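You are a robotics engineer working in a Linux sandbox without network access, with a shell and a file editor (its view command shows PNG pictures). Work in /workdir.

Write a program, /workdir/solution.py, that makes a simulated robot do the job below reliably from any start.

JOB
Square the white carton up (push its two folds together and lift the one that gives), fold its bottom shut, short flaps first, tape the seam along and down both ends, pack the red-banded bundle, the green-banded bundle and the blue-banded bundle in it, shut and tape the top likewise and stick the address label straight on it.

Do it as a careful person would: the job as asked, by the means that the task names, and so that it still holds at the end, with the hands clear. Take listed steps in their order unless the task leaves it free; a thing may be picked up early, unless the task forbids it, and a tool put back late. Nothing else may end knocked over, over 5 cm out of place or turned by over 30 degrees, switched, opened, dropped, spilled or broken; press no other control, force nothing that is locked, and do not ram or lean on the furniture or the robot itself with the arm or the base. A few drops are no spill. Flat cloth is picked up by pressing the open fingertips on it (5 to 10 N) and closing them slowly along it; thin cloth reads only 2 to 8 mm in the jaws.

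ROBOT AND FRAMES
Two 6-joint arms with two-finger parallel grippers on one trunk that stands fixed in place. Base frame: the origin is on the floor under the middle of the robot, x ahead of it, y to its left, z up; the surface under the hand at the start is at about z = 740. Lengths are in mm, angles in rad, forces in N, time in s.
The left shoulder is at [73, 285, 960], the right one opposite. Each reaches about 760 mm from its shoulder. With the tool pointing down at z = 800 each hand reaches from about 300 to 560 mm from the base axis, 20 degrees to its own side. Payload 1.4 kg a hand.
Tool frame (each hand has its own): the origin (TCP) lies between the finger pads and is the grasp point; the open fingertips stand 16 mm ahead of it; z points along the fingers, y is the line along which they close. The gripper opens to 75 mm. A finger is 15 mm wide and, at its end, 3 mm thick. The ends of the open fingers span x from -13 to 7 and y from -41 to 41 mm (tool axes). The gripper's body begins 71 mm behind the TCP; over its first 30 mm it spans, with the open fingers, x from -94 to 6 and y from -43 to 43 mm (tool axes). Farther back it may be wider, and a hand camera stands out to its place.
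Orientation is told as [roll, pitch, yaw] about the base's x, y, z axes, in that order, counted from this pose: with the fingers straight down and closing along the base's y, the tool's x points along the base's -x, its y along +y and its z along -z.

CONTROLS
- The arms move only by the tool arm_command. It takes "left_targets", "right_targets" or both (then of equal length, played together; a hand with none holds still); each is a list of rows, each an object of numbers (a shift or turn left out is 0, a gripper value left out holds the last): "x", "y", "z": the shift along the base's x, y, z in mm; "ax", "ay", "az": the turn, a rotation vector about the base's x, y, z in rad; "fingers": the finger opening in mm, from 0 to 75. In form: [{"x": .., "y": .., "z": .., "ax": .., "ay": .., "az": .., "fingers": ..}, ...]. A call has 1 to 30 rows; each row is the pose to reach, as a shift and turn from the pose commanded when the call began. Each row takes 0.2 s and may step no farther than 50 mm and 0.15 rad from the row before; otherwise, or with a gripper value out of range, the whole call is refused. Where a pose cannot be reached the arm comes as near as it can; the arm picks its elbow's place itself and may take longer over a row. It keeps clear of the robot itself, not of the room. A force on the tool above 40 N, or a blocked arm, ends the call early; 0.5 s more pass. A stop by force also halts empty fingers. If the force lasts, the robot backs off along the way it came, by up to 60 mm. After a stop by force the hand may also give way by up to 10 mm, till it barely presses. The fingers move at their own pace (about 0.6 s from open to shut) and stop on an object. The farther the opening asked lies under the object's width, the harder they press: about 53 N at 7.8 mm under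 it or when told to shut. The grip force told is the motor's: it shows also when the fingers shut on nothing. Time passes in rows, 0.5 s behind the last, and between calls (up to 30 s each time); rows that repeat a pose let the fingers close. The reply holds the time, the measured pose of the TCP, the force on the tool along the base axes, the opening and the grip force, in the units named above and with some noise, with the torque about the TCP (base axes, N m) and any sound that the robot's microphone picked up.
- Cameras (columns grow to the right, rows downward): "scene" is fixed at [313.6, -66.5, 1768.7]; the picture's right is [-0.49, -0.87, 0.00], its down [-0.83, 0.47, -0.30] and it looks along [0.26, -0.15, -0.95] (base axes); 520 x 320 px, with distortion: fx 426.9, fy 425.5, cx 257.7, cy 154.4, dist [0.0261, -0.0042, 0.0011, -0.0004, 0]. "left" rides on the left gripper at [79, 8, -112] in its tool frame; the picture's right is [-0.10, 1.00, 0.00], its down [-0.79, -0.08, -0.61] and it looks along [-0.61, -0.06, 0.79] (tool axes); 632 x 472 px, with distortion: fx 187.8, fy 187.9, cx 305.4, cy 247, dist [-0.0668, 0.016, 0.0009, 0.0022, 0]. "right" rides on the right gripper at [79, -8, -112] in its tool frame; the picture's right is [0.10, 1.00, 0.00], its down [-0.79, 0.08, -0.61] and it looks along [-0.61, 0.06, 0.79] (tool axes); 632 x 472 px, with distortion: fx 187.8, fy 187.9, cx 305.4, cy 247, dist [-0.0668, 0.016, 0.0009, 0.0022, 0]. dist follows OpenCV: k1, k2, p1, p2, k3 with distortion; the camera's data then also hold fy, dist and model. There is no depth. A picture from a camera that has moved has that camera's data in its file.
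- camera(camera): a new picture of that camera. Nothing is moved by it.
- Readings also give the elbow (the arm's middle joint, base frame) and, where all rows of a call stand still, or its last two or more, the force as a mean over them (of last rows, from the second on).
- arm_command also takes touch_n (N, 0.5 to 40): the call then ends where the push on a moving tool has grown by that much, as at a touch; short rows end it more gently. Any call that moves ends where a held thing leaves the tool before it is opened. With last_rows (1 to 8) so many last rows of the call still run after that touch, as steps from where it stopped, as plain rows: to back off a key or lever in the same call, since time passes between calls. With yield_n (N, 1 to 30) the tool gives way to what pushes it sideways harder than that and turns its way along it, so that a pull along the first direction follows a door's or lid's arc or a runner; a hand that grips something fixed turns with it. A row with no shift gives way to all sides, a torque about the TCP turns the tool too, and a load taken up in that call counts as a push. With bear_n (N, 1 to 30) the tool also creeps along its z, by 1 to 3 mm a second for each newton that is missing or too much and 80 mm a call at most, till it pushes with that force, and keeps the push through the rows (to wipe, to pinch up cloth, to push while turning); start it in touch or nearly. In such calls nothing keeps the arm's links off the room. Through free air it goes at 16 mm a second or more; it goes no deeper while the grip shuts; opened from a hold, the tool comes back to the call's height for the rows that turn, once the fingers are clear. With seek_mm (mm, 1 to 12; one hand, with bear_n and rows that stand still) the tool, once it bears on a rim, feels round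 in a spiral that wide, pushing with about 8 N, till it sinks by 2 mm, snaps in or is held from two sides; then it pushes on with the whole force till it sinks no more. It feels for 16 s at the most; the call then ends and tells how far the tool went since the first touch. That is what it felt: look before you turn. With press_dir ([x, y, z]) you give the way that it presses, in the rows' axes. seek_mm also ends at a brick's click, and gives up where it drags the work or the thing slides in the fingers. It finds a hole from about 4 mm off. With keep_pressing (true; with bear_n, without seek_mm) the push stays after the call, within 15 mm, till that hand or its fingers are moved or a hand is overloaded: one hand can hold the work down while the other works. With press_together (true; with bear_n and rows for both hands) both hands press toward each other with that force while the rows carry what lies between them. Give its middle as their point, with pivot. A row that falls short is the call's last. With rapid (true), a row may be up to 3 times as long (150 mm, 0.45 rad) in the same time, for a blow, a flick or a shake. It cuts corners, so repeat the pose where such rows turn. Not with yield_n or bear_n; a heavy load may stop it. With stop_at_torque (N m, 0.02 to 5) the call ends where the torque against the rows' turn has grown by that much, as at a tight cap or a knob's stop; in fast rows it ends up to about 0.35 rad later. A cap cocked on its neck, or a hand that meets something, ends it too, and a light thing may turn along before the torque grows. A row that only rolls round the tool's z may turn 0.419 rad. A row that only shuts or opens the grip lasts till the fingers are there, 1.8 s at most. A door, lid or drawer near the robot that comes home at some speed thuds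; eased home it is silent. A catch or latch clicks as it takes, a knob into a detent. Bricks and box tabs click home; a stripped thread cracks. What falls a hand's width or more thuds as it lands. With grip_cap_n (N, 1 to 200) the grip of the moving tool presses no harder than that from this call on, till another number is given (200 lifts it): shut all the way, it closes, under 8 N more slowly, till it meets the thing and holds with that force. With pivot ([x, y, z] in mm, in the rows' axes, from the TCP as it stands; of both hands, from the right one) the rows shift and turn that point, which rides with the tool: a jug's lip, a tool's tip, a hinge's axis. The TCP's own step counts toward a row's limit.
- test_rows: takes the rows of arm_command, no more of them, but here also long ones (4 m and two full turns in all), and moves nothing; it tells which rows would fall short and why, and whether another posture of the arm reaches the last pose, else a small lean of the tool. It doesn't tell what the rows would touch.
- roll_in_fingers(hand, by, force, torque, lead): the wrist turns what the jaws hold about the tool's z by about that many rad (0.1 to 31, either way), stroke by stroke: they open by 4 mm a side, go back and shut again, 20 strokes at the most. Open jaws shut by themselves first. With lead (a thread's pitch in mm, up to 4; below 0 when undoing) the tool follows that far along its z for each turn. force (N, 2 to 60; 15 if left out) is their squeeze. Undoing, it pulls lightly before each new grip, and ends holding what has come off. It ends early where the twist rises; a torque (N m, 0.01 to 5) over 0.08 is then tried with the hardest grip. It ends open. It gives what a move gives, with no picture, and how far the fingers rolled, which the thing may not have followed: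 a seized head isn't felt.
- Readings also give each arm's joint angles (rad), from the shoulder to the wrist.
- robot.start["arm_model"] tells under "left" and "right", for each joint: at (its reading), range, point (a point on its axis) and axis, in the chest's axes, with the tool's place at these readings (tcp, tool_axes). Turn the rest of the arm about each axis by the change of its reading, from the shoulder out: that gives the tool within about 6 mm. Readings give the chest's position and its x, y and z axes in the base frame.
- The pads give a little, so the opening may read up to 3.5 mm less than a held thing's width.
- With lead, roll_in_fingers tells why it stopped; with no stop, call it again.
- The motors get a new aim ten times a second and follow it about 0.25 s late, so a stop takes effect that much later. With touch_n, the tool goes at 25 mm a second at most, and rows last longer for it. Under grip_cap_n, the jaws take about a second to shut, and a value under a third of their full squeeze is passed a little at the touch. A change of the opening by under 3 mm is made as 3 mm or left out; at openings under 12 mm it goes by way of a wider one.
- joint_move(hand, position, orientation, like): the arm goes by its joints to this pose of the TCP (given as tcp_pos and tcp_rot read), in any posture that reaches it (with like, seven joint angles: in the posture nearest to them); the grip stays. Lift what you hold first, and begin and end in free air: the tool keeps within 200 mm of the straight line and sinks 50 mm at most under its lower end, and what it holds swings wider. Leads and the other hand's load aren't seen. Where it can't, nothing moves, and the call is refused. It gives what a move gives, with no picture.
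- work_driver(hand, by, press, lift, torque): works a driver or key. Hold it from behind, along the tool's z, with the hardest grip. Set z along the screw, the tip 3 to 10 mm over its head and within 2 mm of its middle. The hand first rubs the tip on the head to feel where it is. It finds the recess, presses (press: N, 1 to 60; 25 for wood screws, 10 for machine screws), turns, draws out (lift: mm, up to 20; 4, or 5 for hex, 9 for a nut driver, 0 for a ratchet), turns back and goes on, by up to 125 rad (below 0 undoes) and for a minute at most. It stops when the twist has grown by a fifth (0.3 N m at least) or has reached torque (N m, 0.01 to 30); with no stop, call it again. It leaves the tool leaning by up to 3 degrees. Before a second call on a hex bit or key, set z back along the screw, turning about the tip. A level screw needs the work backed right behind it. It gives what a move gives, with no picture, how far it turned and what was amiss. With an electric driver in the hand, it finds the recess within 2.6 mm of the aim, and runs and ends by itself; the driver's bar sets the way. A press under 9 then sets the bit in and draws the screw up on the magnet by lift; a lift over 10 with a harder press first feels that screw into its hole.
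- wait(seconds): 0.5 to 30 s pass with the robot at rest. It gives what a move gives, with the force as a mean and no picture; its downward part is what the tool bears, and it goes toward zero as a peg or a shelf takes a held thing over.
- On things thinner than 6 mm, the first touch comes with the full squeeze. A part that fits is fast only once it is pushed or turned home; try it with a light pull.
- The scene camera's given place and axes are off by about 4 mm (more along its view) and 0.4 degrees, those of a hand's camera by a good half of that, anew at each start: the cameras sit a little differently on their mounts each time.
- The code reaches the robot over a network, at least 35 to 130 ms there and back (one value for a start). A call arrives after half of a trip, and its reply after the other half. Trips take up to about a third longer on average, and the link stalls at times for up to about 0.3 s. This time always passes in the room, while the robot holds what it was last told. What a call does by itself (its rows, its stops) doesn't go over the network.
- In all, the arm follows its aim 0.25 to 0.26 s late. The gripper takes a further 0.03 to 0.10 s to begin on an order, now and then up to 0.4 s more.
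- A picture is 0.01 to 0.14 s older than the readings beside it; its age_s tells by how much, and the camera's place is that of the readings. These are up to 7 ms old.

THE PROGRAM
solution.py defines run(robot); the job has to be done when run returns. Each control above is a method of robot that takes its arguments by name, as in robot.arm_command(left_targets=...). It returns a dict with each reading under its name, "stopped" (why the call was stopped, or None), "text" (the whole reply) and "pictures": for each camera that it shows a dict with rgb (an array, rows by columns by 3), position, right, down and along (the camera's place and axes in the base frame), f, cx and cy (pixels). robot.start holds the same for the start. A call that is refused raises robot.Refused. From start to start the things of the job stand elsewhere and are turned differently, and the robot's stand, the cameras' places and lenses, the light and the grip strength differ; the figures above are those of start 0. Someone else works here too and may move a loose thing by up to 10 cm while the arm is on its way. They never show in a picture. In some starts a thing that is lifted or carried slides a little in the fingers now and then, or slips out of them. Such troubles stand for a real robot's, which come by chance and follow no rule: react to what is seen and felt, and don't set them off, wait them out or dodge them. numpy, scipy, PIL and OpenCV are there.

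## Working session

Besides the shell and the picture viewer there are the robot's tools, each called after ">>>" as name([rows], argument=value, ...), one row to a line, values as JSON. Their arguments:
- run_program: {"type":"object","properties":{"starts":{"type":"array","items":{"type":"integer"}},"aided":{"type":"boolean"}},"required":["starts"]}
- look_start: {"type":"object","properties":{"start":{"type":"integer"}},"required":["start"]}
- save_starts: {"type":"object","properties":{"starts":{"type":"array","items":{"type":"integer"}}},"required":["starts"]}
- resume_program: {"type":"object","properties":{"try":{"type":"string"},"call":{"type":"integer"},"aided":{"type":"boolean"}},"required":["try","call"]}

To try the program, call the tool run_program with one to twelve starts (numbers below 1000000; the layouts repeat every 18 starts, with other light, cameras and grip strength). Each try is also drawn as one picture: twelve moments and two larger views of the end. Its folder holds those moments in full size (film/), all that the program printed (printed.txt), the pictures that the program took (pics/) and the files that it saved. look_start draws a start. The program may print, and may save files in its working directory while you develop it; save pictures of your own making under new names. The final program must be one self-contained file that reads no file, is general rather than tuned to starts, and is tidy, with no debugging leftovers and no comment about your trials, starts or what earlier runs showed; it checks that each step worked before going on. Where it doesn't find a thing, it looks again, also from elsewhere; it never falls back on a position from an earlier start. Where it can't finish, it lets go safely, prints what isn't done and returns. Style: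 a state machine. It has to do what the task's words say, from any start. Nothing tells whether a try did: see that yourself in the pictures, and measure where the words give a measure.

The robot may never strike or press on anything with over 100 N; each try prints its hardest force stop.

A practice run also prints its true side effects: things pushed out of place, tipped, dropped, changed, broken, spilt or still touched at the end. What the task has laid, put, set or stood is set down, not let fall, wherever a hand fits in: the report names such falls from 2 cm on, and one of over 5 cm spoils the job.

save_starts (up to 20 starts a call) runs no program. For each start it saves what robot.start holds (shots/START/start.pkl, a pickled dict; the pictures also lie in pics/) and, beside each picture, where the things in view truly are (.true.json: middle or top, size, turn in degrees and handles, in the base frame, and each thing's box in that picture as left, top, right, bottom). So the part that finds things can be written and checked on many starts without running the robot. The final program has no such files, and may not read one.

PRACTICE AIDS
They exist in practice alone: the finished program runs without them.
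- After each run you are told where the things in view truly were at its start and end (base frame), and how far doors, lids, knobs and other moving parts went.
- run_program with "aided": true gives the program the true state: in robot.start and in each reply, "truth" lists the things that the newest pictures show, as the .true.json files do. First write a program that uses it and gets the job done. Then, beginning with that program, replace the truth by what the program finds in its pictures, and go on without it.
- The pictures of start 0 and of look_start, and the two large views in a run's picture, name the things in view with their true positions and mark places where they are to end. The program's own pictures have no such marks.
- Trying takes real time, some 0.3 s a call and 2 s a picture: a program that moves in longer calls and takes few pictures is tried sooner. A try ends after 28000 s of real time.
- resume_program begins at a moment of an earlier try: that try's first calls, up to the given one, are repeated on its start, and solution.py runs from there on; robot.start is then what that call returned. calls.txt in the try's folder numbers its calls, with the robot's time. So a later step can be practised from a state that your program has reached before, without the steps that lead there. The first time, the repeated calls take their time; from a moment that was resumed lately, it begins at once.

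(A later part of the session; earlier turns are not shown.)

```bash
cd /workdir && cat src/m_flip.py src/w_run.py src/f_job.py
```

```text
# ---------------------------------------------------------------- turning the carton over

SPREAD, SQUEEZE = 54.0, 8.0


def rolling_path(carton, goal, angle):
    """The carton's poses as it is lifted, rolled about its length by an angle, and set down at a goal."""
    corners, end = carton_corners(carton.at(Pose())), goal @ Pose(R=about(X, -angle))
    parts = np.r_[0, np.linspace(0, 1, round(abs(angle) / (15 * DEG)) + 1), 1]
    poses = stack([carton.pose.toward(end, part) @ Pose(R=about(X, part * angle)) for part in parts])
    low = poses.at(corners)[..., 2].min(-1)
    lagging = np.minimum(low, (poses @ Pose(R=about(X, -0.16 * angle * parts))).at(corners)[..., 2].min(-1))
    return poses + (TABLE - np.r_[low[0], lagging[1:-1] - 20, low[-1]])[:, None] * Z


def plan_roll(job, carton, goal, angle):
    """The score of a roll, the carton's path, and the poses of both tools along it.

    The spread left fingertips bear on the left wall and turn it; the right ones serve as a pivot.
    """
    path, own, ease = rolling_path(carton, goal, angle), carton.at(Pose()), dict(ignore=('arm', 'carton'))
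    height, leans, options = own.balls()[:, 2].mean() / 2, span(30, 7.5) * DEG, []
    for roll in np.arange(0, 360, 15) * DEG:
        turns = about(Z, roll) @ READ_UPRIGHT @ about(Y, leans)
        grips = own.wall('left') @ placed([0, height, BOARD] + 9 * np.abs(np.sin(leans))[:, None] * Z, turns, TIP - 3 * X)
        scores = job.rate(job.left, path[:, None] @ grips, opening=SPREAD, **ease) - np.abs(leans) / 3
        if scores.max(1).min() > 0:
            chosen, score = job.sequence(scores, grips.R, 2.0)
            options.append((score, path @ grips[chosen]))
    if not options:
        return -9, path, None
    score, left = max(options, key=lambda option: option[0])
    along = path.R[len(path.p) // 2, :, 0]
    turns = TURNS[TURNS[:, :, 2] @ along < -0.75]
    right = placed((path @ own.wall('right')).at([0, height, BOARD + 2])[:, None], turns, TIP)
    scores = np.minimum(job.rate(job.right, right, opening=0, **ease),
                        hand_room(own, Pose(10 * X) @ path.inverse()[:, None] @ right, 0) / 8).min(0)
    apart_from = right[[0, -1]] + 22 * path.R[[0, -1], None, :, 0]
    scores = np.minimum(scores, job.rate(job.right, apart_from, opening=0, **ease).min(0) + 0.25)
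    best = (scores - 2 * np.maximum(0.87 + turns[:, :, 2] @ along, 0)).argmax()
    room = min((thing.distance(path.at(own.balls()[:, :3])).min() for name, thing in job.things.items()
                if not name.startswith('carton')))
    return min(score, scores[best], room / 25), path, {job.left: left, job.right: right[:, best]}


def carry_between(job, path, tools, fingers=(SPREAD, SPREAD)):
    """Squeezes the carton between both hands, takes it along a path, and lets go."""
    inward = {arm: arm.side * path.R[:, :, 0] for arm in tools}
    for arm in (job.right, job.left):
        job.travel(arm, tools[arm][0] + -22 * inward[arm][0], fingers[job.arms.index(arm)])
        job.settle(arm, 2)

    def hold(stages, force, gap=0, down=0):
        job.follow({arm: [Step(tools[arm][k] + -gap * inward[arm][k], force * inward[arm][k] - down * Z)
                          for k in stages] for arm in tools}, 70 if len(stages) > 1 else 40)
        job.trace(stages[-1], force)
        return norm(job.left.true_pose().at(TIP) - job.right.true_pose().at(TIP))

    hold([0], 0, 2)
    hold([0], 3)
    for arm in tools:
        tools[arm] += np.clip(lag(arm) @ inward[arm][0], -10, 10) * inward[arm]
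    width, last = hold([0], SQUEEZE), len(path.p) - 1
    for stage in range(1, last, 2):
        if hold([stage, min(stage + 1, last - 1)], SQUEEZE) < width - 25:
            raise Failed('the carton has slipped from between the hands')
    hold([last], SQUEEZE, down=1)
    hold([last], 0)
    hold([last], 0, 24)
    job.note_carton(job.carton.at(path[last]))


def roll_carton(job, goal, angles):
    """Takes the carton between both hands, rolls it over about its length and sets it down near a goal."""
    plans = []
    for change in grid((0, -20, -40, -60, -85), (0, 25), [0]):
        if max((plan[0] for plan in plans), default=0) < 0.45:
            plans += [plan_roll(job, job.carton, slid(goal, change), angle) for angle in angles]
    score, path, tools = max(plans, key=lambda plan: plan[0])
    job.trace('roll', np.round([plan[0] for plan in plans], 2), goal.p, path.p[-1])
    if score < 0.05:
        raise Failed('the hands cannot turn the carton over here')
    carry_between(job, path, tools, (SPREAD, 0))


def plan_slide(job, goal):
    """The score of sliding the shut carton between both hands to a goal, its path, and the poses of both tools."""
    own, tools = job.carton.at(Pose()), {}
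    path = stack([job.carton.pose.toward(goal, part) for part in np.linspace(0, 1, 4)])
    scores = [job.table_room(path[1:].at(grid(span(113, 38), span(78, 39), (-45, 0, 50))), ('carton',), 45).min() / 20]
    leans, spins, tilts = grid(np.arange(10, 81, 14), (0, 180), span(30, 15)).T * DEG
    for arm, side in zip(job.arms, SHORT) if scores[0] > 0 else ():
        wall, out = own.wall(side), SIDES[side]
        grips = placed(wall.at([0, 8, 12]), wall.R @ about(Z, tilts) @ about(X, leans) @ axes(-Y, y=X) @ about(Z, spins), TIP)
        gaps = hand_room(own, grips, SPREAD)
        grips += -gaps[:, None] * out
        poses = join(path[:, None] @ grips, path[[0, -1], None] @ (grips + 35 * out))
        score = np.minimum(job.rate(arm, poses, opening=SPREAD, ignore=('arm', 'carton')).min(0), gaps + 2)
        best = (np.minimum(score, 0.8) - np.abs(tilts) / 3 - np.abs(leans - 0.7) / 10).argmax()
        tools[arm] = path @ grips[best]
        scores.append(score[best])
    return min(scores), path, tools


def turn_over(job):
    """Stands the carton on its taped bottom."""
    job.rest(job.left)
    goal = work_place(job, ON_BOTTOM) @ Pose(R=about(X, 0 if job.carton.taped else math.pi))
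    up = job.carton.pose.R[2] * goal.R[2, 2]
    roll_carton(job, goal, (math.pi, -math.pi) if up[2] < -0.5 else [-math.pi / 2 * np.sign(up[1])])
    return review_carton


def review_carton(job):
    """Sees which side the carton has come to rest on."""
    job.rest(job.left)
    shots = [job.look_from(job.right, carton_corners(job.carton), (260, 380), 0.75, afresh) for afresh in (False, True)]
    options = []
    for yaw, quarters in grid([0] if job.seams else (0, -60, 60), range(4 if job.seams else 2)):
        guess = job.carton.at(slid(job.carton.pose, (0, 0, yaw)) @ Pose(R=about(X, quarters * math.pi / 2)))
        guess = guess.at(guess.pose + (TABLE - carton_corners(guess)[:, 2].min()) * Z)
        fits = sorted((locate_carton(shot, guess, 130, {}) for shot in shots), key=lambda one: -one[1])
        options.append((fits[0][1] + fits[1][1] + 0.15 * (yaw == quarters == 0), fits[0][0]))
    carton = max(options, key=lambda option: option[0])[1]
    job.trace('review', np.round([option[0] for option in options], 2))
    upright = abs(carton.pose.R[2, 2]) > 0.5
    job.note_carton(carton.righted() if upright else carton)
    if job.seams and not (upright and job.carton.taped):
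        return turn_over
    return line_up if upright else stand_up


# ---------------------------------------------------------------- the state machine

PATIENCE, MOST_VISITS = 3, 25
AFTER_FAILURE = {square_up: place_flat, stand_up: review_carton, line_up: review_carton, fold_short: spread,
                 fold_long: review_flaps, swing: review_flaps, take_gun: review_flaps, tape: check_tape,
                 put_gun_down: check_tape, check_tape: review_flaps, turn_over: review_carton, pack: line_up,
                 take_label: reach_label, stick_label: review_label}     # other states are tried again


def ease_off(job, arm):
    job.move(arm, arm.true_pose())


def put_back(job, arm):
    """Lays what a hand holds where it came from."""
    if arm.held and job.taken == 'gun':
        put_gun_down(job)
    elif arm.held and job.taken == 'carton':
        set_carton_down(job, arm, job.carton.pose)
    elif arm.held:
        colour = job.taken.split()[-1]
        lay_bundle(job, arm, colour, arm.grasp, job.bundles[colour])


def set_down(job, arm):
    """Lowers what a hand still holds till it rests on what is below, and opens the fingers."""
    if arm.held:
        centres, radii = arm.balls(arm.q)
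        job.shift(arm, (TABLE - (centres[:, 2] - radii).min()) * Z, touch_n=8)
        job.grip(arm, 75)
        job.shift(arm, 50 * Z)


def let_go(job, arms):
    """Ends all pushing, lays down what is held, and draws the arms back; the higher one first."""
    arms = sorted(arms, key=lambda arm: -arm.read.p[2])
    for act in (ease_off, put_back, put_back, set_down, Job.rest, Job.rest):
        for arm in arms:
            with suppress(Exception):
                act(job, arm)


def report(job):
    steps = {'squaring the carton up': job.carton, 'shutting and taping its bottom': job.seams > 0,
             **{f'packing the {colour}-banded bundle': colour in job.packed for colour in BANDS},
             'shutting and taping its top': job.seams > 1, 'sticking the label on': job.label_place}
    undone = [name for name, done in steps.items() if not done]
    print('Not done: ' + ', '.join(undone) if undone else 'The carton is packed, taped and labelled.')


def enter(job, state):
    return state(job)


def recover(job, state):
    """Lets go as far as is needed after a state has failed, and gives the state in which that can be made good."""
    if state is take_gun and holds_lid(job):
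        let_go(job, [job.right])
        return take_gun
    if not job.label_hold:
        let_go(job, job.arms)
    return AFTER_FAILURE.get(state, state)


def work(job, state):
    """Each state does one step, checks it, and gives the next."""
    failures = Counter()
    while state and job.visits[state] < MOST_VISITS:
        job.visits[state] += 1
        try:
            failures[state], state = 0, enter(job, state)
        except Exception as reason:
            print(f'{state.__name__}: {reason}')
            failures[state] += 1
            if failures[state] <= PATIENCE:
                state = recover(job, state)
            elif state is return_gun:
                let_go(job, job.arms)
                state = reach_label
            else:
                break
    let_go(job, job.arms)
    report(job)


def run(robot):
    work(Job(robot), survey)


# ---------------------------------------------------------------- the robot at its job

class Job(Body):
    """The robot, with what it knows of the things of its job."""

    def __init__(self, robot):
        super().__init__(robot)
        self.table = self.flat = self.carton = self.gun = self.gun_home = None
        self.label = self.label_hold = self.label_place = self.taken = None
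        self.bundles, self.packed, self.seams, self.visits = {}, [], 0, Counter()

    def note_bundle(self, colour, pose):
        self.bundles[colour], self.things['bundle ' + colour] = pose, bundle_block(pose)

    def note_gun(self, pose):
        self.gun = pose
        self.things |= gun_blocks(pose)

    def note_label(self, pose):
        self.label = pose
        self.things |= {'label sheet': block(pose, (-38, -57, -2), (38, 57, 2)),
                        'feeder head': block(pose, (-28, -25, -40), (28, 85, 0)),
                        'feeder foot': block(pose, (-60, -25, -75), (60, 85, -40))}

    def note_flat(self, pose):
        self.forget('carton')
        self.flat, self.carton, self.things['carton'] = pose, None, block(pose, (-185, -127, 0), (185, 127, 12))

    def note_carton(self, carton):
        self.carton = carton
        self.things |= carton.blocks()

    def forget(self, name):
        self.things = {other: thing for other, thing in self.things.items() if not other.startswith(name)}

    def take(self, arm, name, grip, balls, weight):
        """Notes that a thing is no longer where it lay, but in a hand."""
        self.forget(name)
        self.taken = name
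        arm.hold(grip, balls, weight)

    def table_room(self, points, ignore, overhang=10):
        """How far sets of points keep from the things on the table and, less strictly, from its edges."""
        least = np.minimum((self.table.local(points)[..., :2] + [0, overhang]).min(-1), SHELF.distance(points))
        for name, thing in self.things.items():
            if not name.startswith(ignore):
                least = np.minimum(least, thing.distance(points))
        return least.min(-1)

    def rest(self, arm):
        """Draws an arm back over its own base."""
        pose = arm.tool([0.25 if arm is self.left else -0.55, -0.25, 1.45, 1.35, math.pi / 2, 0])
        if max(np.multiply(arm.aim.pose.gap(pose), (1, 100))) > 25:
            self.travel(arm, pose)

    def make_way(self, arm, postures):
        """Draws an arm back, clear of some postures that the other is about to take."""
        q = grid(np.arange(-0.9, 0.31, 0.15), (-0.25, -0.5), (1.45, 1.75), [1.35], [math.pi / 2], [0])
        room = np.minimum(self.clearance(arm, q, other_q=postures), 45)
        self.travel(arm, arm.tool(q[(room - 5 * norm(q - arm.q)).argmax()]))

    def shot(self, arm):
        picture = self.note(self.robot.camera(camera=arm.name))['pictures'][arm.name]
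        arm.mount = mount_of(arm, picture)
        return Shot(self, arm, picture)

    def see_hold(self, arm, outline, hold, balls, doubt):
        """Sees how a thing lies in the hand."""
        arm.hold(hold, weight=arm.weight[0])
        seen = locate_held(self.shot(arm), outline, hold, doubt)
        arm.hold(seen, balls, arm.weight[0])
        self.trace('hold', seen.p, turn_of(seen.R @ hold.R.T) / DEG)
        return seen

    def in_view(self, arm, poses, points):
        """The part of some points that a hand's camera would see, for an array of tool poses."""
        cameras = poses @ arm.mount
        eyes = cameras.p[:, None]
        rays, length = unit(points - eyes), norm(points - eyes)
        local = rays @ cameras.R
        seen = (np.abs(local[..., :2]) < [1.45, 1.15] * local[..., 2:]).all(-1)
        for one in self.arms:
            centres, radii = one.balls(one.reach(poses)[0] if one is arm else one.q)
            apart = norm(centres - eyes)[:, None]
            behind = rays @ np.swapaxes(centres - eyes, -1, -2) > np.sqrt(np.abs(apart ** 2 - (radii + 6) ** 2))
            seen &= ~(behind & (apart > radii + 26) & (apart < length[..., None] + radii)).any(-1)
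        for thing in (SHELF, *self.things.values()):
            seen &= ~thing.hides(eyes, points)
        return seen.mean(-1)

    def viewpoints(self, arm, points, distances, slant, side=Z, count=15000):
        """Free tool poses that look at some points from a range of distances and from one side, up to a cosine.

        Gives them with their fitness and the part of the points in view.
        """
        turns = Rotation.from_quat(self.random.normal(size=(count, 4))).as_matrix()
        sights = (turns @ unit([-0.15, 0, 1] + self.random.normal(0, (0.1, 0.25, 0), (count, 3)))[..., None])[..., 0]
        eyes = points.mean(0) - self.random.uniform(*distances, (count, 1)) * sights
        poses = Pose(eyes - turns @ arm.mount.p, turns)
        poses = poses[(-sights @ side > slant) & (arm.reach(poses)[1] > 0.1)]
        fitness = self.rate(arm, poses)
        if not (fitness > 0.6).any():
            raise Failed(f'the {arm.name} arm finds no place to look from')
        return poses[fitness > 0.6], fitness[fitness > 0.6], self.in_view(arm, poses[fitness > 0.6], points)

    def look_from(self, arm, points, distances=(200, 330), slant=0.6, afresh=False, side=Z):
        """Takes a picture of some points from a good place, near to where the arm is or (afresh) unlike it."""
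        poses, fitness, part = self.viewpoints(arm, points, distances, slant, side, round(1200 / min(1 - slant, 0.2)))
        effort = np.abs(arm.reach(poses)[0] - arm.q).max(-1)
        self.travel(arm, poses[(part + 0.3 * fitness - (-0.1 if afresh else 0.12) * effort).argmax()])
        return self.shot(arm)

    def nearer_arm(self, point):
        return self.left if point[1] > 0 else self.right
```

```bash
cd /workdir && cat src/l_tape.py src/k_shut.py
```

```text
# ---------------------------------------------------------------- taping

ROLLER, ROLLER_RADIUS = np.array([108.0, -59, 0]), 12.5
TAPE_TRACK = [(140, -41, 85), (131, 22, 85), (25, 15, 82), (-104, 15, 18), (-133, 20, 10), (-126, -21, -10),
              (-126, -55, 0), (-126, -55, 45), (-160, -55, 40)]     # the roller's x and z, and the handle's rise


def gun_pose(x, z, rise):
    """The gun in the lid's frame, its handle leading to the left."""
    return placed([x, 0, z], about(Y, rise * DEG) @ about(X, math.pi / 2), ROLLER)


def held_balls(grip, balls):
    return np.column_stack([grip.local(balls[:, :3]), balls[:, 3]])


def taping_scores(job, poses):
    """Scores an array of poses of the standing carton for the gun's getting round it."""
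    grip = gun_grip(tilt=-3)
    track = stack([Carton(Pose()).lid @ gun_pose(*mark) @ grip for mark in TAPE_TRACK])
    score = job.rate(job.right, poses[:, None] @ track, opening=22, load=held_balls(grip, GUN_BALLS),
                     ignore=('arm', 'carton')).min(1)
    rim = grid(span(113, 56), span(78, 78), (25, 75))
    foot = poses.at(rim) * [1, 1, 0] + (TABLE + rim[:, 2:]) * Z
    crossing = (poses.p[:, 1] + 235) / 100      # farther to the right, the forearms meet as the left end is taped
    return np.min([score, job.table_room(foot, ('carton',), 45) / 25, crossing], 0)


def work_scores(job, poses):
    """Scores an array of poses of the standing carton for being packed, shut and taped there."""
    carton = Carton(Pose())
    tasks = [(job.left, [long_step(carton, side, angle, roll, 0).pose + 20 * Z * (angle == 0)
                         for side in LONG for angle, roll in ((0, 12), (90, 0))], 75),
             (job.right, [bridge_step(carton, 85, 0).pose, bridge_step(carton, 0, 0).pose,
                          latch_step(carton, 4, 0).pose], 0)]
    if poses.p[0, 2] < ON_FLAPS - 30:
        tasks.append((job.right, [packing_path(colour)[k] @ PACK_GRIPS[colour][0] for colour in BANDS for k in (0, -1)], 60))
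    scores = [job.rate(arm, poses[:, None] @ stack(keys), opening=opening, load=NO_LOAD, ignore=('arm', 'carton')).min(1)
              for arm, keys, opening in tasks]
    return np.min(scores + [taping_scores(job, poses)], 0)


def work_place(job, height):
    """The best pose for the standing carton, with room for its being set down a little off."""
    xs, ys, yaws = range(380, 521, 14), range(-224, -83, 12), range(-104, -71, 4)
    poses = slid(Pose(height * Z), grid(xs, ys, yaws))
    score = np.clip(work_scores(job, poses), -0.5, 1).reshape(len(xs), len(ys), -1)
    return poses[(uniform_filter(score, 3, mode='constant') + 0.3 * score).argmax()]


def swing(job):
    """Swings the shut carton about its left end, where the left hand holds it, if the gun would not get round it."""
    arm, carton, angles = job.right, job.carton, span(24, 2)
    pivot = Pose(carton.pose.at(-95 * X))
    swings = pivot @ Pose(R=about(Z, angles * DEG)) @ pivot.inverse()
    scores = np.minimum(taping_scores(job, swings @ carton.pose), 0.9)
    best = (uniform_filter(scores, 3) - np.abs(angles) / 200).argmax()
    job.trace('swing', np.round(scores[::2], 1), angles[best])
    if scores[angles == 0] > min(0.5, scores[best] - 0.15):
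        return take_gun
    wall = carton.wall('front' if angles[best] > 0 else 'back')
    out = wall.R[:, 2]
    poses = join(*(placed(wall.at([0, up, BOARD + 10]) + 90 * carton.pose.R[:, 0], TURNS, TIP) for up in (0, 28)))
    gaps = hand_room(carton, poses, 0)
    poses = (poses + -gaps[:, None] * out)[gaps > -6]
    ways = join(poses[None] + 20 * out, swings[[best], None] @ poses)
    score = job.rate(arm, ways, opening=0, touching=True, ignore=('carton',)).min(0) - 0.2 * poses.R[:, :, 2] @ out
    pose = poses[score.argmax()]
    job.trace(score.max(), pose.R[:, 2])
    job.travel(arm, pose + 20 * out, 0)
    job.move(arm, pose, speed=60)
    job.move(arm, swings[best] @ pose, push=-2 * out, speed=40)
    job.settle(arm, 4, 2)
    job.trace('swung')
    job.move(arm, swings[best] @ pose + 30 * out)
    job.note_carton(carton.at(swings[best] @ carton.pose))
    find_carton(job)
    return swing


def steadying_step(job, carton, steps):
    """The left fingertips press stiffly on the lid, near the seam and clear of some steps of the right arm."""
    (left, right), turns = job.arms, TURNS[TURNS[:, 2, 2] < -0.4]
    push = -13 * Z - 3.5 * carton.pose.R[:, 0]
    poses = join(*(placed(carton.lid.at(spot), turns, TIP) for spot in grid((-15, -45, -75), span(50, 25), [BOARD])))
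    poses = poses[left.reach(poses + 45 * Z)[1] > 0.03]
    poses = poses[job.rate(left, poses, opening=0, touching=True, ignore=('arm',)) > 0.4]
    q, others = left.reach(poses)[0], right.reach(stack([step.pose for step in steps]))[0]
    sent = right.balls([*others, job.command(right, right.aim), *(job.command(right, step) for step in steps)],
                       load=NO_LOAD, as_read=True)
    room = job.clearance(left, q, 0, ignore=('carton',), other_q=others, touching=True)
    for force in (push * Z, push):
        torque = left.torques(q, force, TIP)
        strain = left.give(q, torque) / MOST_GIVE
        ordered = q + torque / STIFFNESS / np.maximum(strain, 1)[:, None]
        room = np.minimum(room, apart(left.balls(ordered, 0, as_read=True), sent))
    aside = np.abs(carton.lid.local(poses.at(TIP))[:, 1])
    best = (np.minimum(room, 12) - np.maximum(10 * strain, 40 * strain - 30) - aside / 9).argmax()
    job.trace('steady', np.round([room.max(), room[best], strain[best]], 1), carton.lid.local(poses[best].at(TIP)))
    return Step(poses[best], push / max(strain[best], 1))


def tape(job):
    """Rolls the gun up the right end, along the seam and down the left end, and draws it off over its blade."""
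    left, right = job.arms
    carton, felt = job.carton, np.zeros(3)
    along, wall, top = carton.pose.R[:, 0], HALF[0] + BOARD + ROLLER_RADIUS, BOARD + ROLLER_RADIUS

    def step(x, z, rise, sideways=0, down=0):
        """The roller's place and the handle's rise, with the pushes along the carton and down."""
        pose = carton.lid @ (gun_pose(x, z, rise) + felt) @ right.grasp
        return Step(pose, sideways * along - down * Z, point=right.grasp.local(ROLLER))

    def roll(*marks):
        job.follow({right: [step(*mark) for mark in marks]}, 45)
        job.trace(*np.round(marks[-1]))
        if norm(lag(right)) > 28:
            raise Failed('the carton gives way under the gun')
        return np.clip(lag(right) @ carton.pose.R, -12, 12)

    def roll_steadied(push, mark):
        """Rolls on while the left hand pushes, as hard as the arms leave each other room for."""
        for part in (1, 0.85, 0.7, 0.5):
            with suppress(Stopped):
                job.follow({left: [Step(steady.pose, part * push)]}, 60)
                return roll(mark)
        raise Failed("the arms are in each other's way")

    def postures(*marks):
        return right.reach(stack([step(*mark).pose for mark in marks]))[0]

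    if not holds_lid(job):
        raise Failed('the left hand has lost its hold on the flaps')
    job.travel(right, step(165, -30, 85).pose, pace=0.7)
    check_hold(job)
    roll((140, -41, 85))
    job.settle(right)
    job.move(left, left.aim.pose, push=2 * along - 12 * Z, point=PADDLE)
    felt[0] = roll((wall, -41, 85, -3), (wall, -41, 85, -7), (wall, -41, 85, -7))[0]
    roll((wall, -13, 85, -6.5, -1))
    job.move(left, left.aim.pose, push=-12 * Z, point=PADDLE)
    roll((127, -13, 85), (131, 22, 85, 0, -1), (104, 22, 82))
    felt[2] = roll((104, top, 82), (104, top, 82, 0, 3))[2]
    felt[2] += roll((104, top, 82, 0, 7))[2] / 2
    roll((65, top, 82, -1, 7), (25, top, 82, -1, 7))

    job.follow({left: [Step(left.aim.pose), Step(left.aim.pose + (70 * Z - 40 * along))]}, 80)
    job.make_way(left, postures((25, top, 82), (-20, top, 60), (-65, top, 38), *TAPE_TRACK[3:]))
    ahead = roll((-20, top, 60, -1, 7), (-55, top, 43, -1, 7), (-82, top, 29, -1, 7))[0]
    roll((-101 - ahead, top, 18, -1, 7))
    roll((-106, 18, 18), (-133, 20, 10), (-133, -21, -10))
    job.settle(right)

    steady = steadying_step(job, carton, [step(-wall, -21, -10, 7.5), step(-wall, -55, 0, 7.5)])
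    job.travel(left, steady.pose + 25 * Z, 0, margin=10)
    job.settle(left, 1.5)
    job.follow({left: [Step(steady.pose), Step(steady.pose, -4 * Z)]}, 60)
    felt[0] += roll_steadied(0.85 * steady.push * Z, (-wall, -21, -10, 3))[0]
    roll_steadied(steady.push, (-wall, -21, -10, 7.5))
    roll_steadied(steady.push, (-wall, -55, 0, 7.5, 1))
    roll((-wall, -55, 0))
    job.follow({left: [Step(steady.pose), Step(steady.pose + 45 * Z)]}, 80)
    job.make_way(left, postures((-wall, -55, 0), (-wall, -55, 25), *TAPE_TRACK[-2:]))
    roll((-wall, -55, 52), (-160, -55, 45), (-190, -30, 35))
    return put_gun_down


def check_tape(job):
    """Sees that the lid stays shut by itself, and that the tape runs over it and down both ends."""
    job.rest(job.left)
    carton = find_carton(job, guesses=LID_GUESSES)
    if min(carton.angles[side, TOP] for side in LONG) < 80 * DEG:
        raise Failed('the tape does not keep the flaps shut')
    for arm, side in zip(job.arms[::-1], SHORT[::-1]):
        wall, across = carton.wall(side), span(42, 6)
        rows = [wall.at(grid(across, [up], [BOARD + 1])) for up in (15, 28)]
        rows += [carton.lid.at(grid([x * SIDES[side][0]], across, [BOARD + 1])) for x in (60, 90)]
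        job.rest(job.other(arm))
        shot = job.look_from(arm, np.vstack(rows), (130, 230), 0.85, side=unit(wall.R[:, 2] + Z))
        colours = shot.colour_at(warmth, np.array(rows))
        brown = colours > middle(colours[:, [0, 1, -2, -1]]) + 0.25
        job.trace(side, brown.sum(1), np.isnan(colours).sum(1))
        if ((brown | np.isnan(colours)).sum(1) < 4).any():
            raise Failed(f'the tape does not run down the {side} end')
    job.seams = 1 + carton.taped
    return return_gun if carton.taped else turn_over


# ---------------------------------------------------------------- folding the flaps shut

HEEL_TIP, HEEL_WAY = np.array([-12.0, 0, 15]), unit([81.0, 0, 80])      # the ridge behind the shut fingers
SPRUNG = 47 * DEG                                                       # where a flap rests that has been shut
SHUT = {(side, TOP): math.pi / 2 for side in SIDES}
LID_GUESSES = [SHUT | {(side, TOP): SPRUNG for side in sides} for sides in ((), ('front',), ('back',), SIDES)]
PADDLE = np.array([-40, 65.0, -58])                                     # on the broad back of an open finger
SHORT_STROKE = [(12, 17, 35, 7.5), (25, 15, 35, 8), (40, 12, 35, 7.5), (55, 8, 35, 7), (70, 2, 30, 6.5),
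                (85, -6, 25, 6.5), (96, -14, 20, 7), (104, -21, 18, 7),
                (104, -21, 18, 7)]                                      # the flap's angle, the heel's slope and overlap, the force
LONG_STROKE = [(12, 12, 9.5), (25, 10, 10.5), (37, 8, 11), (50, 6, 11.5), (60, 4, 10.5), (72, 2, 9.5), (83, 0, 9),
               (90, 0, 10)]                                             # the flap's angle, the paddle's roll, the force


def heel_step(spot, way, slope, back, push, yaw=0, roll=0):
    """The heel on a spot, some way back from the fingertips, which point along a way and rise by a slope."""
    ahead = about(Z, yaw * DEG) @ way * math.cos(slope * DEG) + Z * math.sin(slope * DEG)
    R = axes(ahead, x=Z) @ about(Z, roll * DEG) @ axes(HEEL_WAY, x=X).T
    point = HEEL_TIP - back * HEEL_WAY - Y * np.sign(R[2, 1]) * (3 + 0.22 * back) * min(1, abs(roll) / 15)
    return Step(placed(spot, R, point), push, 0, point)


def short_stroke(carton, side, yaw=0, roll=0, shift=0):
    """The heel bears on the free edge of a short flap, and slides it in and down from where it stands."""
    way, now = -carton.wall(side).R[:, 2], carton.angles[side, TOP] / DEG
    stages = [stage for stage in SHORT_STROKE if stage[0] > now + 8]
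    stages = [(now, stages[0][1], 35, force) for force in (3, 6.5)] + stages
    return [heel_step(carton.flap(side, TOP, angle * DEG).at([shift, FLAP, BOARD]) - 8 * Z * (angle < 90), way, slope,
                      back, force * (0.15 * way * (angle < 80) - Z), yaw, roll) for angle, slope, back, force in stages]


def long_step(carton, side, angle, roll, force):
    """The left paddle bears on the left end of a long flap's free edge."""
    along, inward = carton.pose.R[:, 0], -carton.wall(side).R[:, 2]
    R = axes(along - 0.14 * Z, y=-Z) @ about(Z, -SIDES[side][1] * roll * DEG)
    spot = carton.flap(side, TOP, angle * DEG).at([0, FLAP, BOARD]) - 90 * along
    return Step(placed(spot, R, PADDLE), force * (0.12 * inward - Z), 75, PADDLE)


def long_stroke(carton, side):
    """The paddle slides a long flap in and down from where it stands."""
    now = carton.angles[side, TOP] / DEG
    stages = [stage for stage in LONG_STROKE if stage[0] > min(now, 70) + 6]
    return [long_step(carton, side, *stage) for stage in [(now, stages[0][1], force) for force in (3, 7)] + stages]


def bridge_step(carton, height, force, back=0, aside=0):
    """The right heel across the free edges of both short flaps."""
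    return heel_step(carton.lid.at([back - 3, 25 + aside, height]), -carton.pose.R[:, 0], 0, 59, -force * Z, 0, -8)


def latch_step(carton, height, force):
    """The right fingertips on the folded front flap."""
    return heel_step(carton.lid.at([65, -32, height]), -carton.pose.R[:, 0], -14, 0, -force * Z, 0, -8)


def bear(job, arm, steps, settled=3):
    """Goes through steps that press down, harder where the tool lags behind and less hard where it runs ahead."""
    extra = 0.0
    for number, step in enumerate(steps):
        for _ in range(3):
            job.follow({arm: [Step(step.pose, step.push - extra * Z, step.fingers, step.point)]}, 60)
            if number > 2 and number % 2: job.trace(number, round(extra, 1))
            behind = lag(arm)[2] * (number >= settled)
            extra = np.clip(extra + 0.12 * behind, -1, 3.5)
            if behind < 9:
                break
        if behind > 22:
            raise Failed('a flap does not give')


def spread(job):
    """Bends the long flap outward that leans in most, since the short ones catch on it."""
    job.rest(job.left)
    carton = find_carton(job, dict.fromkeys(SHORT, (-6, 80)) | dict.fromkeys(LONG, (-12, 28)), along=X)
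    own, side = carton.at(Pose()), max(LONG, key=lambda side: carton.angles[side, TOP])
    lean = carton.angles[side, TOP] / DEG
    job.trace('spread', side, round(lean, 1))
    if lean < 0.5:
        return line_up
    angles = np.interp(range(6), (0, 3, 5), (lean, max(-8 - lean, -28), -3)) * DEG
    grips = flap_pinches(side)
    tools, options = own.flap(side, TOP, angles)[:, None] @ grips, []
    for arm in job.arms:
        score = job.rate(arm, carton.pose @ join(tools, drawn_off(tools[::5])), opening=24, touching=True,
                         ignore=('arm', 'carton')).min(0)
        score = np.minimum(score, hand_room(own, tools[0], 24) / 10) - np.abs(grips.p[:, 0]) / 200
        options.append((score.max(), arm, tools[:, score.argmax()]))
    _, arm, tools = max(options, key=lambda option: option[0])
    pose = pinch_flap(job, arm, tools[0]).pose
    job.follow({arm: [Step(pose @ tool, -6 * Z) for tool in tools] + [Step(pose @ tools[-1])]}, 30)
    job.grip(arm, 30)
    job.move(arm, pose @ drawn_off(tools[-1]), speed=60)
    job.note_carton(job.carton.folded({(side, TOP): 0.0}))
    return line_up


def fold_short(job):
    """Breaks the creases of the short flaps, so that they stay half folded."""
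    carton = job.carton
    side = next((side for side in SHORT if carton.angles[side, TOP] < 49 * DEG), None)
    if not side or carton.closing:
        return fold_long
    if max(carton.angles[side, TOP] for side in LONG) > (6 + 2 * job.visits[spread]) * DEG:
        return spread
    arm, options = job.left if side == 'left' else job.right, grid(span(30, 10), span(45, 15), span(25, 25))
    poses = stack([stack([step.pose for step in short_stroke(carton, side, *one)[1::2]]) for one in options])
    score = np.minimum(job.rate(arm, poses, opening=0, ignore=('arm', 'carton')),
                       hand_room(carton, poses, 0, ('carton ' + side,)) / 15).min(1)
    chosen = options[(score - np.abs(options) @ [1 / 200, 1 / 300, 1 / 300]).argmax()]
    job.rest(job.other(arm))
    carton = hover(job, arm, lambda seen: short_stroke(seen, side, *chosen)[0].pose + 28 * Z, 0)
    steps = short_stroke(carton, side, *chosen)
    bear(job, arm, steps)
    job.follow({arm: [Step(steps[-4].pose), Step(steps[-5].pose + 55 * Z)]}, 80)
    job.note_carton(job.carton.folded({(side, TOP): 55 * DEG}))
    job.rest(job.left)
    find_carton(job, {side: (-6, 80)})
    return fold_short if side == 'left' else line_up


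def fold_down(job, side, upto=90):
    """Brings the left hand over a long flap and folds it. Gives the steps beyond an angle, which are left out."""
    eye = job.right if side == 'front' else job.left
    steps = long_stroke(hover(job, job.left, lambda seen: long_stroke(seen, side)[0].pose + 25 * Z, 75, eye), side)
    later = sum(stage[0] > upto for stage in LONG_STROKE)
    bear(job, job.left, steps[:len(steps) - later])
    return steps[len(steps) - later:]


def holds_lid(job):
    """Whether the left hand still bears on the shut flaps."""
    return job.left.aim.push is not None and abs(lag(job.left)[2]) < 12


def fold_long(job):
    """Holds the short flaps down and folds the long ones over them; the left hand stays to keep all shut."""
    left, right = job.arms
    if not job.carton.closing:
        carton = hover(job, right, lambda seen: bridge_step(seen, 85, 0).pose, 0)
        bear(job, right, [bridge_step(carton, *mark) for mark in ((45, 1), (30, 4, -7), (15, 7, -13), (0, 11, -15))])
        if lag(right)[2] > 10:
            raise Failed('the short flaps do not go down')
        job.note_carton(job.carton.folded({(side, TOP): 95 * DEG for side in SHORT}))
        steps = fold_down(job, 'front', 50)
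        job.follow({right: [bridge_step(carton, *mark) for mark in ((8, 0, -10), (45, 0, 25, 8), (100, 0, 80, 10))]}, 80)
        bear(job, left, steps, 0)
    else:
        fold_down(job, 'front')
    job.note_carton(job.carton.folded({(side, TOP): math.pi / 2 for side in (*SHORT, 'front')}))
    carton = hover(job, right, lambda seen: latch_step(seen, 30, 0).pose, 0)
    bear(job, right, [latch_step(carton, 4, force) for force in (3, 11)])
    job.follow({left: [Step(left.true_pose()), Step(left.true_pose() + 100 * Z)]}, 100)
    fold_down(job, 'back')
    job.move(left, left.aim.pose, push=-12 * Z, point=PADDLE)
    job.follow({right: [latch_step(carton, height, 0) for height in (4, 50)]}, 80)
    job.note_carton(job.carton.folded(SHUT))
    carton = find_carton(job, guesses=LID_GUESSES)
    job.trace('shut')
    if not holds_lid(job) or min(carton.angles[side, TOP] for side in LONG) < 80 * DEG:
        raise Failed('the long flaps are not held shut')
    return swing


def review_flaps(job):
    """Sees how the flaps stand after they had to be let go."""
    eased = {(side, TOP): min(job.carton.angles[side, TOP], 55 * DEG) for side in SIDES}
    guesses = [eased, eased | {('front', TOP): SPRUNG}, LID_GUESSES[-1], SHUT]
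    find_carton(job, {} if job.carton.closing else dict.fromkeys(SHORT, (-6, 80)), guesses)
    return line_up
```

```bash
cd /workdir && cat src/l_gun.py src/j_stand.py
```

```text
# ---------------------------------------------------------------- handling the tape gun

GUN_MIDDLE = Pose([-31.4, -6.2, 0])
GUN_BALLS = np.array([(*about(Z, k * 60 * DEG) @ (26 * X), 30) for k in range(6)]
                     + [(110, -62, z, 13) for z in (-16, 0, 16)] + [(70, -35, z, 18) for z in (-12, 12)]
                     + [(x, -24, 0, 16) for x in range(-70, -181, -22)])
WORKING_GRIPS = grid((-80, -88), (-6, -3, 0, 4), (0, -10, 10), [0])
OTHER_GRIPS = grid((-80, -92, -105, -120, -140, -165), span(40, 10), (0, -10, 10, -20, 20, -30, 30), (0, 180))


def gun_grip(x=-86, tilt=0, roll=0, spin=0):
    """A grip of the gun's handle from its upper side; without spin, the camera is toward the hub."""
    R = about(X, roll * DEG) @ about(Y, -tilt * DEG) @ axes(-Z, x=X) @ about(Z, spin * DEG)
    return Pose([x, -24, 0], R) @ Pose(4 * Z)


def gun_scores(job, poses, grips):
    """Scores grips of the gun where it lies, and the way down to them."""
    options = dict(opening=50, load=NO_LOAD, touching=True, ignore=('arm', 'gun'))
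    return np.minimum(*(job.rate(job.right, poses @ grips + height * Z, **options) for height in (0, 50)))


def grip_worth(job, pose, rows):
    """Scores rows of gun_grip's arguments for taking the gun up; the nearer to square and to the hub, the better."""
    grips, balls = stack([gun_grip(*row) for row in rows]), hand_balls(50)
    centres = grips.at(balls[:, :3])
    room = (np.maximum(norm(centres[..., :2]) - 56, centres[..., 2] - 28) - balls[:, 3]).min(-1)    # to the roll
    score = np.minimum(np.minimum(gun_scores(job, pose, grips), (room - rows[:, 3] / 40) / 6), 0.8)
    return np.where(score > 0.1, score - np.abs(rows - [-84, -2, 0, 0]) @ [1 / 250, 1 / 200, 1 / 60, 0], -9)


def gun_places(job):
    """Free places for the gun round its home, and how far each is from it; 1 is out of place."""
    changes = grid(span(132, 12), span(132, 12), np.arange(-24, 85, 6))
    places = slid(job.gun_home @ GUN_MIDDLE, changes) @ GUN_MIDDLE.inverse()
    cost = np.maximum(norm(changes[:, :2]) / 50, np.abs(changes[:, 2]) / 30) + norm(changes) / 1000
    points, home = places.at(GUN_BALLS[:, :3]), job.gun_home.at(GUN_BALLS[:, :3])
    beyond = job.table.local(points)[..., 0].max(-1) - job.table.local(home)[:, 0].max()
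    room = job.table_room(points[:, :11], ('gun',))
    free = (room > min(25, room[cost.argmin()] - 3)) & (beyond < 25)
    return places[free], cost[free]


def find_gun(job):
    """Looks for the gun where it was last, and then all over the table. If it was moved there, so is its home."""
    last, lay_there = job.gun, 'gun body' in job.things
    shot = job.look_from(job.right, last.at(GUN.points[::4]), (220, 330), 0.75)
    pose, part = locate([shot], GUN, last, 125, 45, 12)
    if part < 0.45:
        pose, part = locate(overview(job), GUN, flat_pose(250, -500, 0, GUN_HEIGHT), (320, 300), 180, 14)
    if part < 0.4:
        raise Failed('the tape gun is lost')
    job.note_gun(pose)
    if not job.gun_home or lay_there and last.gap(pose)[0] > 25:
        job.gun_home = pose @ last.inverse() @ (job.gun_home or last)


def check_hold(job):
    job.see_hold(job.right, GUN, job.right.grasp, GUN_BALLS, 0.3)


def see_gun(job):
    """The gun's pose as seen from the hand that stands over it."""
    pose, part = locate([job.shot(job.right)], GUN, job.gun, 30, 10, 6, rise=5)
    if part < 0.35:
        raise Failed('the tape gun is not where it was')
    return pose


def pick_gun(job, x, tilt, roll, spin):
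    arm, grip = job.right, gun_grip(x, tilt, roll, spin)
    job.travel(arm, job.gun @ grip + 55 * Z, 50)
    pose = see_gun(job)
    if spin:        # the hub is then seen edge on, which tells only how the gun lies sideways
        pose = pose @ Pose(pose.local(job.gun.p) * [1, 0, 1])
    if arm.reach(pose @ grip)[1] < -0.02:
        raise Failed('the tape gun lies beyond this grip')
    job.move(arm, pose @ grip + 35 * Z)
    job.settle(arm, 1.5)
    job.move(arm, pose @ grip, speed=60)
    job.settle(arm, 2)
    if arm.true_pose().p[2] > arm.aim.pose.p[2] + 5 or not 17 < job.grip(arm, 0) < 29:
        job.grip(arm, 50)
        job.shift(arm, 55 * Z)
        raise Failed('the tape gun was not gripped')
    job.take(arm, 'gun', gun_grip(x, tilt, 0, spin), GUN_BALLS, 4)
    job.shift(arm, 25 * Z, speed=50)
    check_hold(job)


def lay_gun(job, goal):
    """Lays the gun down till the table bears it, and lets go."""
    arm = job.right
    job.travel(arm, goal @ arm.grasp + 25 * Z, margin=12, pace=0.7)
    check_hold(job)
    pose = goal @ arm.grasp
    job.move(arm, pose + 15 * Z)
    job.settle(arm, 3, 2)
    job.move(arm, pose, speed=40)
    job.move(arm, pose, push=-4.5 * Z, speed=40)
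    job.grip(arm, 50)
    job.note_gun(goal)
    job.move(arm, pose + 55 * Z, speed=80)


def nearest_place(job, places, cost, hold):
    """The place of least cost at which the gun can be laid down with a hold, and that cost."""
    among = np.flatnonzero(job.right.reach(places @ hold)[1] > 0.04)
    among = among[np.argsort(cost[among])[:900]]
    score = gun_scores(job, places[among], hold)
    total = np.where(score > 0.25, cost[among] + 0.3 * np.maximum(0.8 - score, 0), 9)
    return (places[among[total.argmin()]], total.min()) if len(among) else (None, 9)


def draw_gun(job, shifts, worth):
    """Slides the gun by the best of some shifts, with the fingertips on its roll."""
    pose, options = job.gun, []
    for number in np.argsort(-np.asarray(worth))[:4]:
        ease, tool = plan_draw(job, job.right, ('arm', 'gun'), pose.at(grid(span(16, 16), span(16, 16), [27])), shifts[number])
        options.append((ease + worth[number], tool, shifts[number]))
    score, tool, shift = max(options, key=lambda option: option[0], default=(-9,) * 3)
    job.trace('draw gun', round(score, 2), shift)
    if score < 0:
        raise Failed('the hand does not get at the tape gun')
    draw_along(job, job.right, tool, DRAW_OPENING, shift, 12, lambda: see_gun(job).p - pose.p)
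    job.forget('gun')
    job.gun = pose + shift


def free_gun(job):
    """Draws the gun out from where no grip gets at its handle."""
    shifts = np.vstack([about(Z, np.arange(0, 360, 30) * DEG) @ (far * X) for far in (45, 75)])
    shifts = shifts[job.table_room((job.gun + shifts).at(GUN_BALLS[:11, :3]), ('gun',)) > 25]
    draw_gun(job, shifts, [max(grip_worth(job, job.gun + shift, WORKING_GRIPS).max(),
                               grip_worth(job, job.gun + shift, OTHER_GRIPS).max() - 0.3) - norm(shift) / 500
                           for shift in shifts])


def move_gun(job, places, cost):
    """Takes the gun with any grip that serves, and lays it at the best of some places."""
    worth, options = grip_worth(job, job.gun, OTHER_GRIPS), []
    for number in np.argsort(-worth)[:40]:
        if worth[number] > -9:
            goal, price = nearest_place(job, places, cost, gun_grip(*OTHER_GRIPS[number] * [1, 1, 0, 1]))
            options.append((price - worth[number], goal, OTHER_GRIPS[number]))
    price, goal, row = min(options, key=lambda option: option[0], default=(9, None, None))
    job.trace('move gun', round(price, 2), row)
    if price > 5:
        free_gun(job)
    else:
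        pick_gun(job, *row)
        lay_gun(job, goal)


def take_gun(job):
    """Takes the gun for taping; first it is turned, if the wrist does not reach round to that grip."""
    find_gun(job)
    worth = grip_worth(job, job.gun, WORKING_GRIPS)
    if worth.max() > 0.1:
        pick_gun(job, *WORKING_GRIPS[worth.argmax()])
        return tape
    places, cost = gun_places(job)
    among = np.flatnonzero(job.right.reach(places @ gun_grip(tilt=-2))[1] > 0.16)
    among = among[np.argsort(cost[among])[:300]]
    among = among[gun_scores(job, places[among], gun_grip(tilt=-2)) > 0.8]
    move_gun(job, places[among], cost[among])
    return take_gun


def put_gun_down(job):
    goal, price = nearest_place(job, *gun_places(job), job.right.grasp)
    if price > 5:
        raise Failed('there is no place for the tape gun')
    lay_gun(job, goal)
    return check_tape


def return_gun(job):
    """Sees to it that the gun lies as it was found."""
    find_gun(job)
    shift, angle = (job.gun @ GUN_MIDDLE).gap(job.gun_home @ GUN_MIDDLE)
    if shift < 38 and angle < 24 * DEG or job.visits[return_gun] > 5:
        return reach_label
    if angle < 24 * DEG and job.visits[return_gun] > 1:
        home = (job.gun_home @ GUN_MIDDLE).p - (job.gun @ GUN_MIDDLE).p
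        draw_gun(job, np.outer((1, 0.8, 0.6), home), (0.4, 0.3, 0.2))
    else:
        move_gun(job, *gun_places(job))
    return return_gun


# ---------------------------------------------------------------- standing the carton up

def carton_corners(carton):
    return np.vstack([carton.flap(side, end).at(grid((-half_width(side), half_width(side)), (0, FLAP), [BOARD]))
                      for side, end in carton.angles])


def sight_carton(job, shot, reach, loose=(), rise=0.01, guesses=({},)):
    """The carton as it shows in a picture, or None. Guesses hold angles of its flaps, the likeliest first."""
    others = [thing for name, thing in job.things.items() if not name.startswith(('carton', 'wall'))]
    fits = [locate_carton(shot, job.carton.folded(angles), reach, dict(loose), rise, others) for angles in guesses]
    found, part = max(fits, key=lambda one: one[1] + 0.08 * (one is fits[0]))
    if part < 0.38:
        return None
    job.note_carton(found.at(found.pose + (job.carton.pose.p - found.pose.p) * Z))
    return found


def find_carton(job, loose=(), guesses=({},), along=None):
    """Looks for the carton from one place above it after another, till two pictures agree.

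    Along is an axis of the carton; looking along it shows best how the boards beside it lean.
    """
    seen, reach = {}, 45
    for number in range(6):
        corners, pose = carton_corners(job.carton), job.carton.pose
        corners = corners[corners[:, 2] > corners[:, 2].max() - 85]
        if along is None or number > 3:
            shot = job.look_from(job.right, corners, (210, 340), 0.65, number > 0)
        else:
            way = pose.R @ along * np.sign(pose.local(job.right.base) @ along)
            shot = job.look_from(job.right, corners, (250, 360), 0.93, number > 0, unit(Z + 0.85 * way))
        found = sight_carton(job, shot, reach, loose, guesses=guesses)
        for earlier, other in seen.items() if found else ():
            if norm(carton_corners(found) - carton_corners(other)).max() < 14:
                both = (fit_carton([earlier, shot], one, loose) for one in (found, other))
                job.note_carton(max(both, key=lambda one: one[1])[0])
                return job.carton
        seen, reach = (seen | {shot: found}, 45) if found else (seen, 130)
    raise Failed('the carton is not to be seen')


def glance(job, arm):
    """The carton as an arm sees it from where it stands, so that the arm's errors there drop out."""
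    return sight_carton(job, job.shot(arm), 30, rise=4) or job.carton


def hover(job, arm, pose, fingers, eye=None):
    """Brings a hand to a pose that is given by a function of the carton, and gives the carton as seen then."""
    job.travel(arm, pose(job.carton), fingers)
    carton = glance(job, eye or arm)
    job.move(arm, pose(carton))
    job.settle(arm, 1.5)
    return carton


def hand_room(carton, poses, opening, ignore=()):
    """How far the hand keeps from the carton at each of the tool poses."""
    balls = hand_balls(opening)
    centres = poses.at(balls[:, :3])
    return np.min([(part.distance(centres) - balls[:, 3]).min(-1) for name, part in carton.blocks().items()
                   if not name.startswith(ignore)], 0)


def flap_pinches(side):
    """Tool poses, in a flap's frame, that take it by the free edge."""
    turns = np.concatenate([about(Z, span(72, 8) * DEG) @ axes(-Y, y=s * Z) for s in (1, -1)])
    return join(*(placed([x, FLAP - 10, BOARD / 2], turns, [-3, 0, 4]) for x in span(half_width(side) - 21, 18)))


def pinches(carton, end):
    """Tool poses, in the carton's frame, that take one of the flaps at one of its ends."""
    return join(*(carton.at(Pose()).flap(side, end) @ flap_pinches(side) for side in SIDES))


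def drawn_off(grips):
    """Pinches of a flap, in the carton's frame, drawn back clear of its edge."""
    return grips + 45 * unit(np.sign(grips.p[..., 2:]) * Z - grips.R[..., 2])


def plan_carry(job, carton, end, goals, worth):
    """The score, the arm, the pinch at one end and the goal that serve best to carry the carton."""
    grips, options = pinches(carton, end), []
    room = np.minimum(hand_room(carton.at(Pose()), grips, 24) / 10, 1 - 0.2 * (np.abs(grips.p[:, 0]) > 95))
    grips, room = grips[room > 0.25], room[room > 0.25]
    for arm in job.arms:
        ease = dict(opening=24, touching=True, ignore=('arm', 'carton'))
        first = np.min([room] + [job.rate(arm, carton.pose @ tools, **ease) for tools in (grips, drawn_off(grips))], 0)
        among = np.argsort(-first)[:120]
        ends = goals[:, None] @ grips[among]
        last = np.minimum(np.minimum(arm.reach(ends)[1], arm.reach(ends + 40 * Z)[1]) / 0.25, 1)
        score = np.minimum(last, first[among])
        score = np.where(score > 0.25, score + 0.2 * (last + first[among]) + worth[:, None], -9)
        i, j = np.unravel_index(np.argsort(-score, axis=None)[:80], score.shape)
        score = np.where(job.rate(arm, ends[i, j], **ease) > 0.4, score[i, j], -9)
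        options.append((score.max(), arm, grips[among[j[score.argmax()]]], goals[i[score.argmax()]]))
    return max(options, key=lambda option: option[0])


def pinch_flap(job, arm, grip):
    """Shuts the fingers on a flap, and gives the carton as the hand has seen it."""
    job.rest(job.other(arm))
    carton = hover(job, arm, lambda seen: seen.pose @ drawn_off(grip), 30)
    job.move(arm, carton.pose @ grip, speed=50)
    job.settle(arm, 2.5, 1)
    job.trace('at the flap')
    if not 1 < job.grip(arm, 0) < 5:
        job.move(arm, carton.pose @ drawn_off(grip), 30)
        raise Failed("the carton's flap was not gripped")
    return carton


def carry_carton(job, arm, grip, goal):
    """Takes the carton by a flap and stands it at a goal."""
    pinch_flap(job, arm, grip)
    job.take(arm, 'carton', grip, job.carton.at(Pose()).balls(), 0.9)
    job.shift(arm, 30 * Z, speed=60)
    job.trace('lifted')
    set_carton_down(job, arm, goal)


def set_carton_down(job, arm, goal):
    pose, away = goal @ arm.grasp, goal @ drawn_off(arm.grasp)
    job.travel(arm, pose + 30 * Z, pace=0.7)
    job.settle(arm, 3, 1)
    job.trace('carried')
    job.move(arm, pose, speed=40)
    job.move(arm, pose, push=-1.5 * Z, speed=40)
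    job.trace('down')
    job.grip(arm, 30)
    job.note_carton(job.carton.at(goal).righted())
    job.move(arm, away, speed=60)
    job.trace('let go')


def plan_swivel(job, goal):
    """The score of turning the lying carton clockwise to a goal, and the poses of both tools.

    One hand pushes on the edge of its near upper flap, the other on the far one.
    """
    own, options = job.carton.at(Pose()), []
    path = stack([job.carton.pose.toward(goal, part) for part in np.linspace(0, 1, 5)])
    room = job.table_room(path[1:].at(own.balls()[:, :3]), ('carton',), 140).min()
    slants = grid(span(20, 10), span(40, 10), (0, 180))
    turns = about(X, slants[:, 0] * DEG) @ about(Y, slants[:, 1] * DEG) @ about(Z, slants[:, 2] * DEG) @ READ_UPRIGHT
    for arm, end in ((job.left, BOTTOM), (job.right, TOP)):
        flap = own.flap('front', end)
        pushes = flap @ placed([-70 * arm.side * flap.R[0, 0], FLAP + 9, 0], turns, -6 * Z)
        away = Pose(flap.R @ [0, 15, 0]) @ pushes
        poses = join(path[:1, None] @ away + 45 * Z, path[:1, None] @ away, path[:, None] @ pushes,
                     path[-1:, None] @ away, path[-1:, None] @ away + 45 * Z)
        score = job.rate(arm, poses, opening=0, ignore=('arm', 'carton')).min(0) - np.abs(slants) @ [0.008, 0.004, 0]
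        options.append([(score[k], poses[:, k], arm.balls(arm.reach(poses[::2, k])[0], 0)) for k in np.argsort(-score)[:12]])
    pairs = []
    for (first, left, (ours, radii)), (second, right, (theirs, _)) in product(*options):
        between = min(apart((one, radii), (other, radii)) for one, other in zip(ours, theirs))
        pairs.append((min(first, second, room / 25, 0.2 + between / 30), {job.left: left, job.right: right}))
    return max(pairs, key=lambda pair: pair[0])


def swivel(job, goal, tools):
    job.rest(job.right)
    for arm in job.arms:
        job.travel(arm, tools[arm][0], 0)
    job.follow({arm: [Step(pose) for pose in tools[arm][1:]] for arm in job.arms}, 60)
    job.note_carton(job.carton.at(goal))
    job.trace('swivelled')


def stand_up(job):
    """Stands the carton on its top flaps; first it is turned, if no hand gets at a bottom flap."""
    job.rest(job.left)
    carton = find_carton(job, along=Z)
    if abs(carton.skew) > 25 * DEG:
        raise Failed('the carton has not stayed open')
    changes = grid(span(60, 30), span(60, 30), np.arange(-48, 100, 12))
    goals = slid(work_place(job, ON_FLAPS), changes)
    room = job.table_room(goals.at(grid((-113, 0, 113), (-78, 0, 78), [-120])), ('carton',), 35)
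    worth = np.tile(np.minimum(room / 15, 1) - np.abs(changes) @ [0.001, 0.001, 0.002] - 1, 2)
    goals = join(*(goals @ Pose(R=about(axis, math.pi)) for axis in (X, Y)))
    score, *plan = plan_carry(job, carton, BOTTOM, goals, worth)
    options = []
    for angle, drift in grid((25, 35, 45, 55), (-1, -0.6, 0, 0.5, 1)) if score < 0.8 else ():
        goal = slid(carton.pose, (0, 0, -angle)) + about(Z, -angle / 2 * DEG) @ carton.pose.R[:, 2] * angle * drift
        ease, tools = plan_swivel(job, goal)
        if ease > 0.2:
            later = plan_carry(job, carton.at(slid(goal, (-12, 0, 6))), BOTTOM, goals, worth)[0]
            options.append((min(later, 0.4 + ease) - angle / 200, goal, tools))
    best = max(options, key=lambda option: option[0], default=(-9,))
    job.trace('stand', round(score, 2), round(best[0], 2))
    if max(score, best[0]) < -1:
        raise Failed('the carton cannot be stood up')
    if best[0] > score + 0.2:
        swivel(job, *best[1:])
        return stand_up
    carry_carton(job, *plan)
    return line_up


def line_up(job):
    """Sets the standing carton where both hands can work at its top."""
    job.rest(job.left)
    carton = find_carton(job)
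    work = work_place(job, carton.pose.p[2])
    here, there = work_scores(job, stack([carton.pose, work]))
    job.trace('line up', round(here, 2), round(there, 2), work.p, round(yaw_of(work) / DEG))
    if here > min(0.5, 0.7 * there) or np.max(np.divide(carton.pose.gap(work), (11, 4 * DEG))) < 1:
        return pack if carton.taped and len(job.packed) < len(BANDS) else fold_short
    if carton.closing:
        score, *plan = plan_slide(job, work)
    else:
        score, *plan = plan_carry(job, carton, TOP, stack([work, slid(work, (0, 0, 180))]), np.zeros(2))
    if score < 0:
        raise Failed('the carton cannot be set in place')
    (carry_between if carton.closing else carry_carton)(job, *plan)
    return line_up
```

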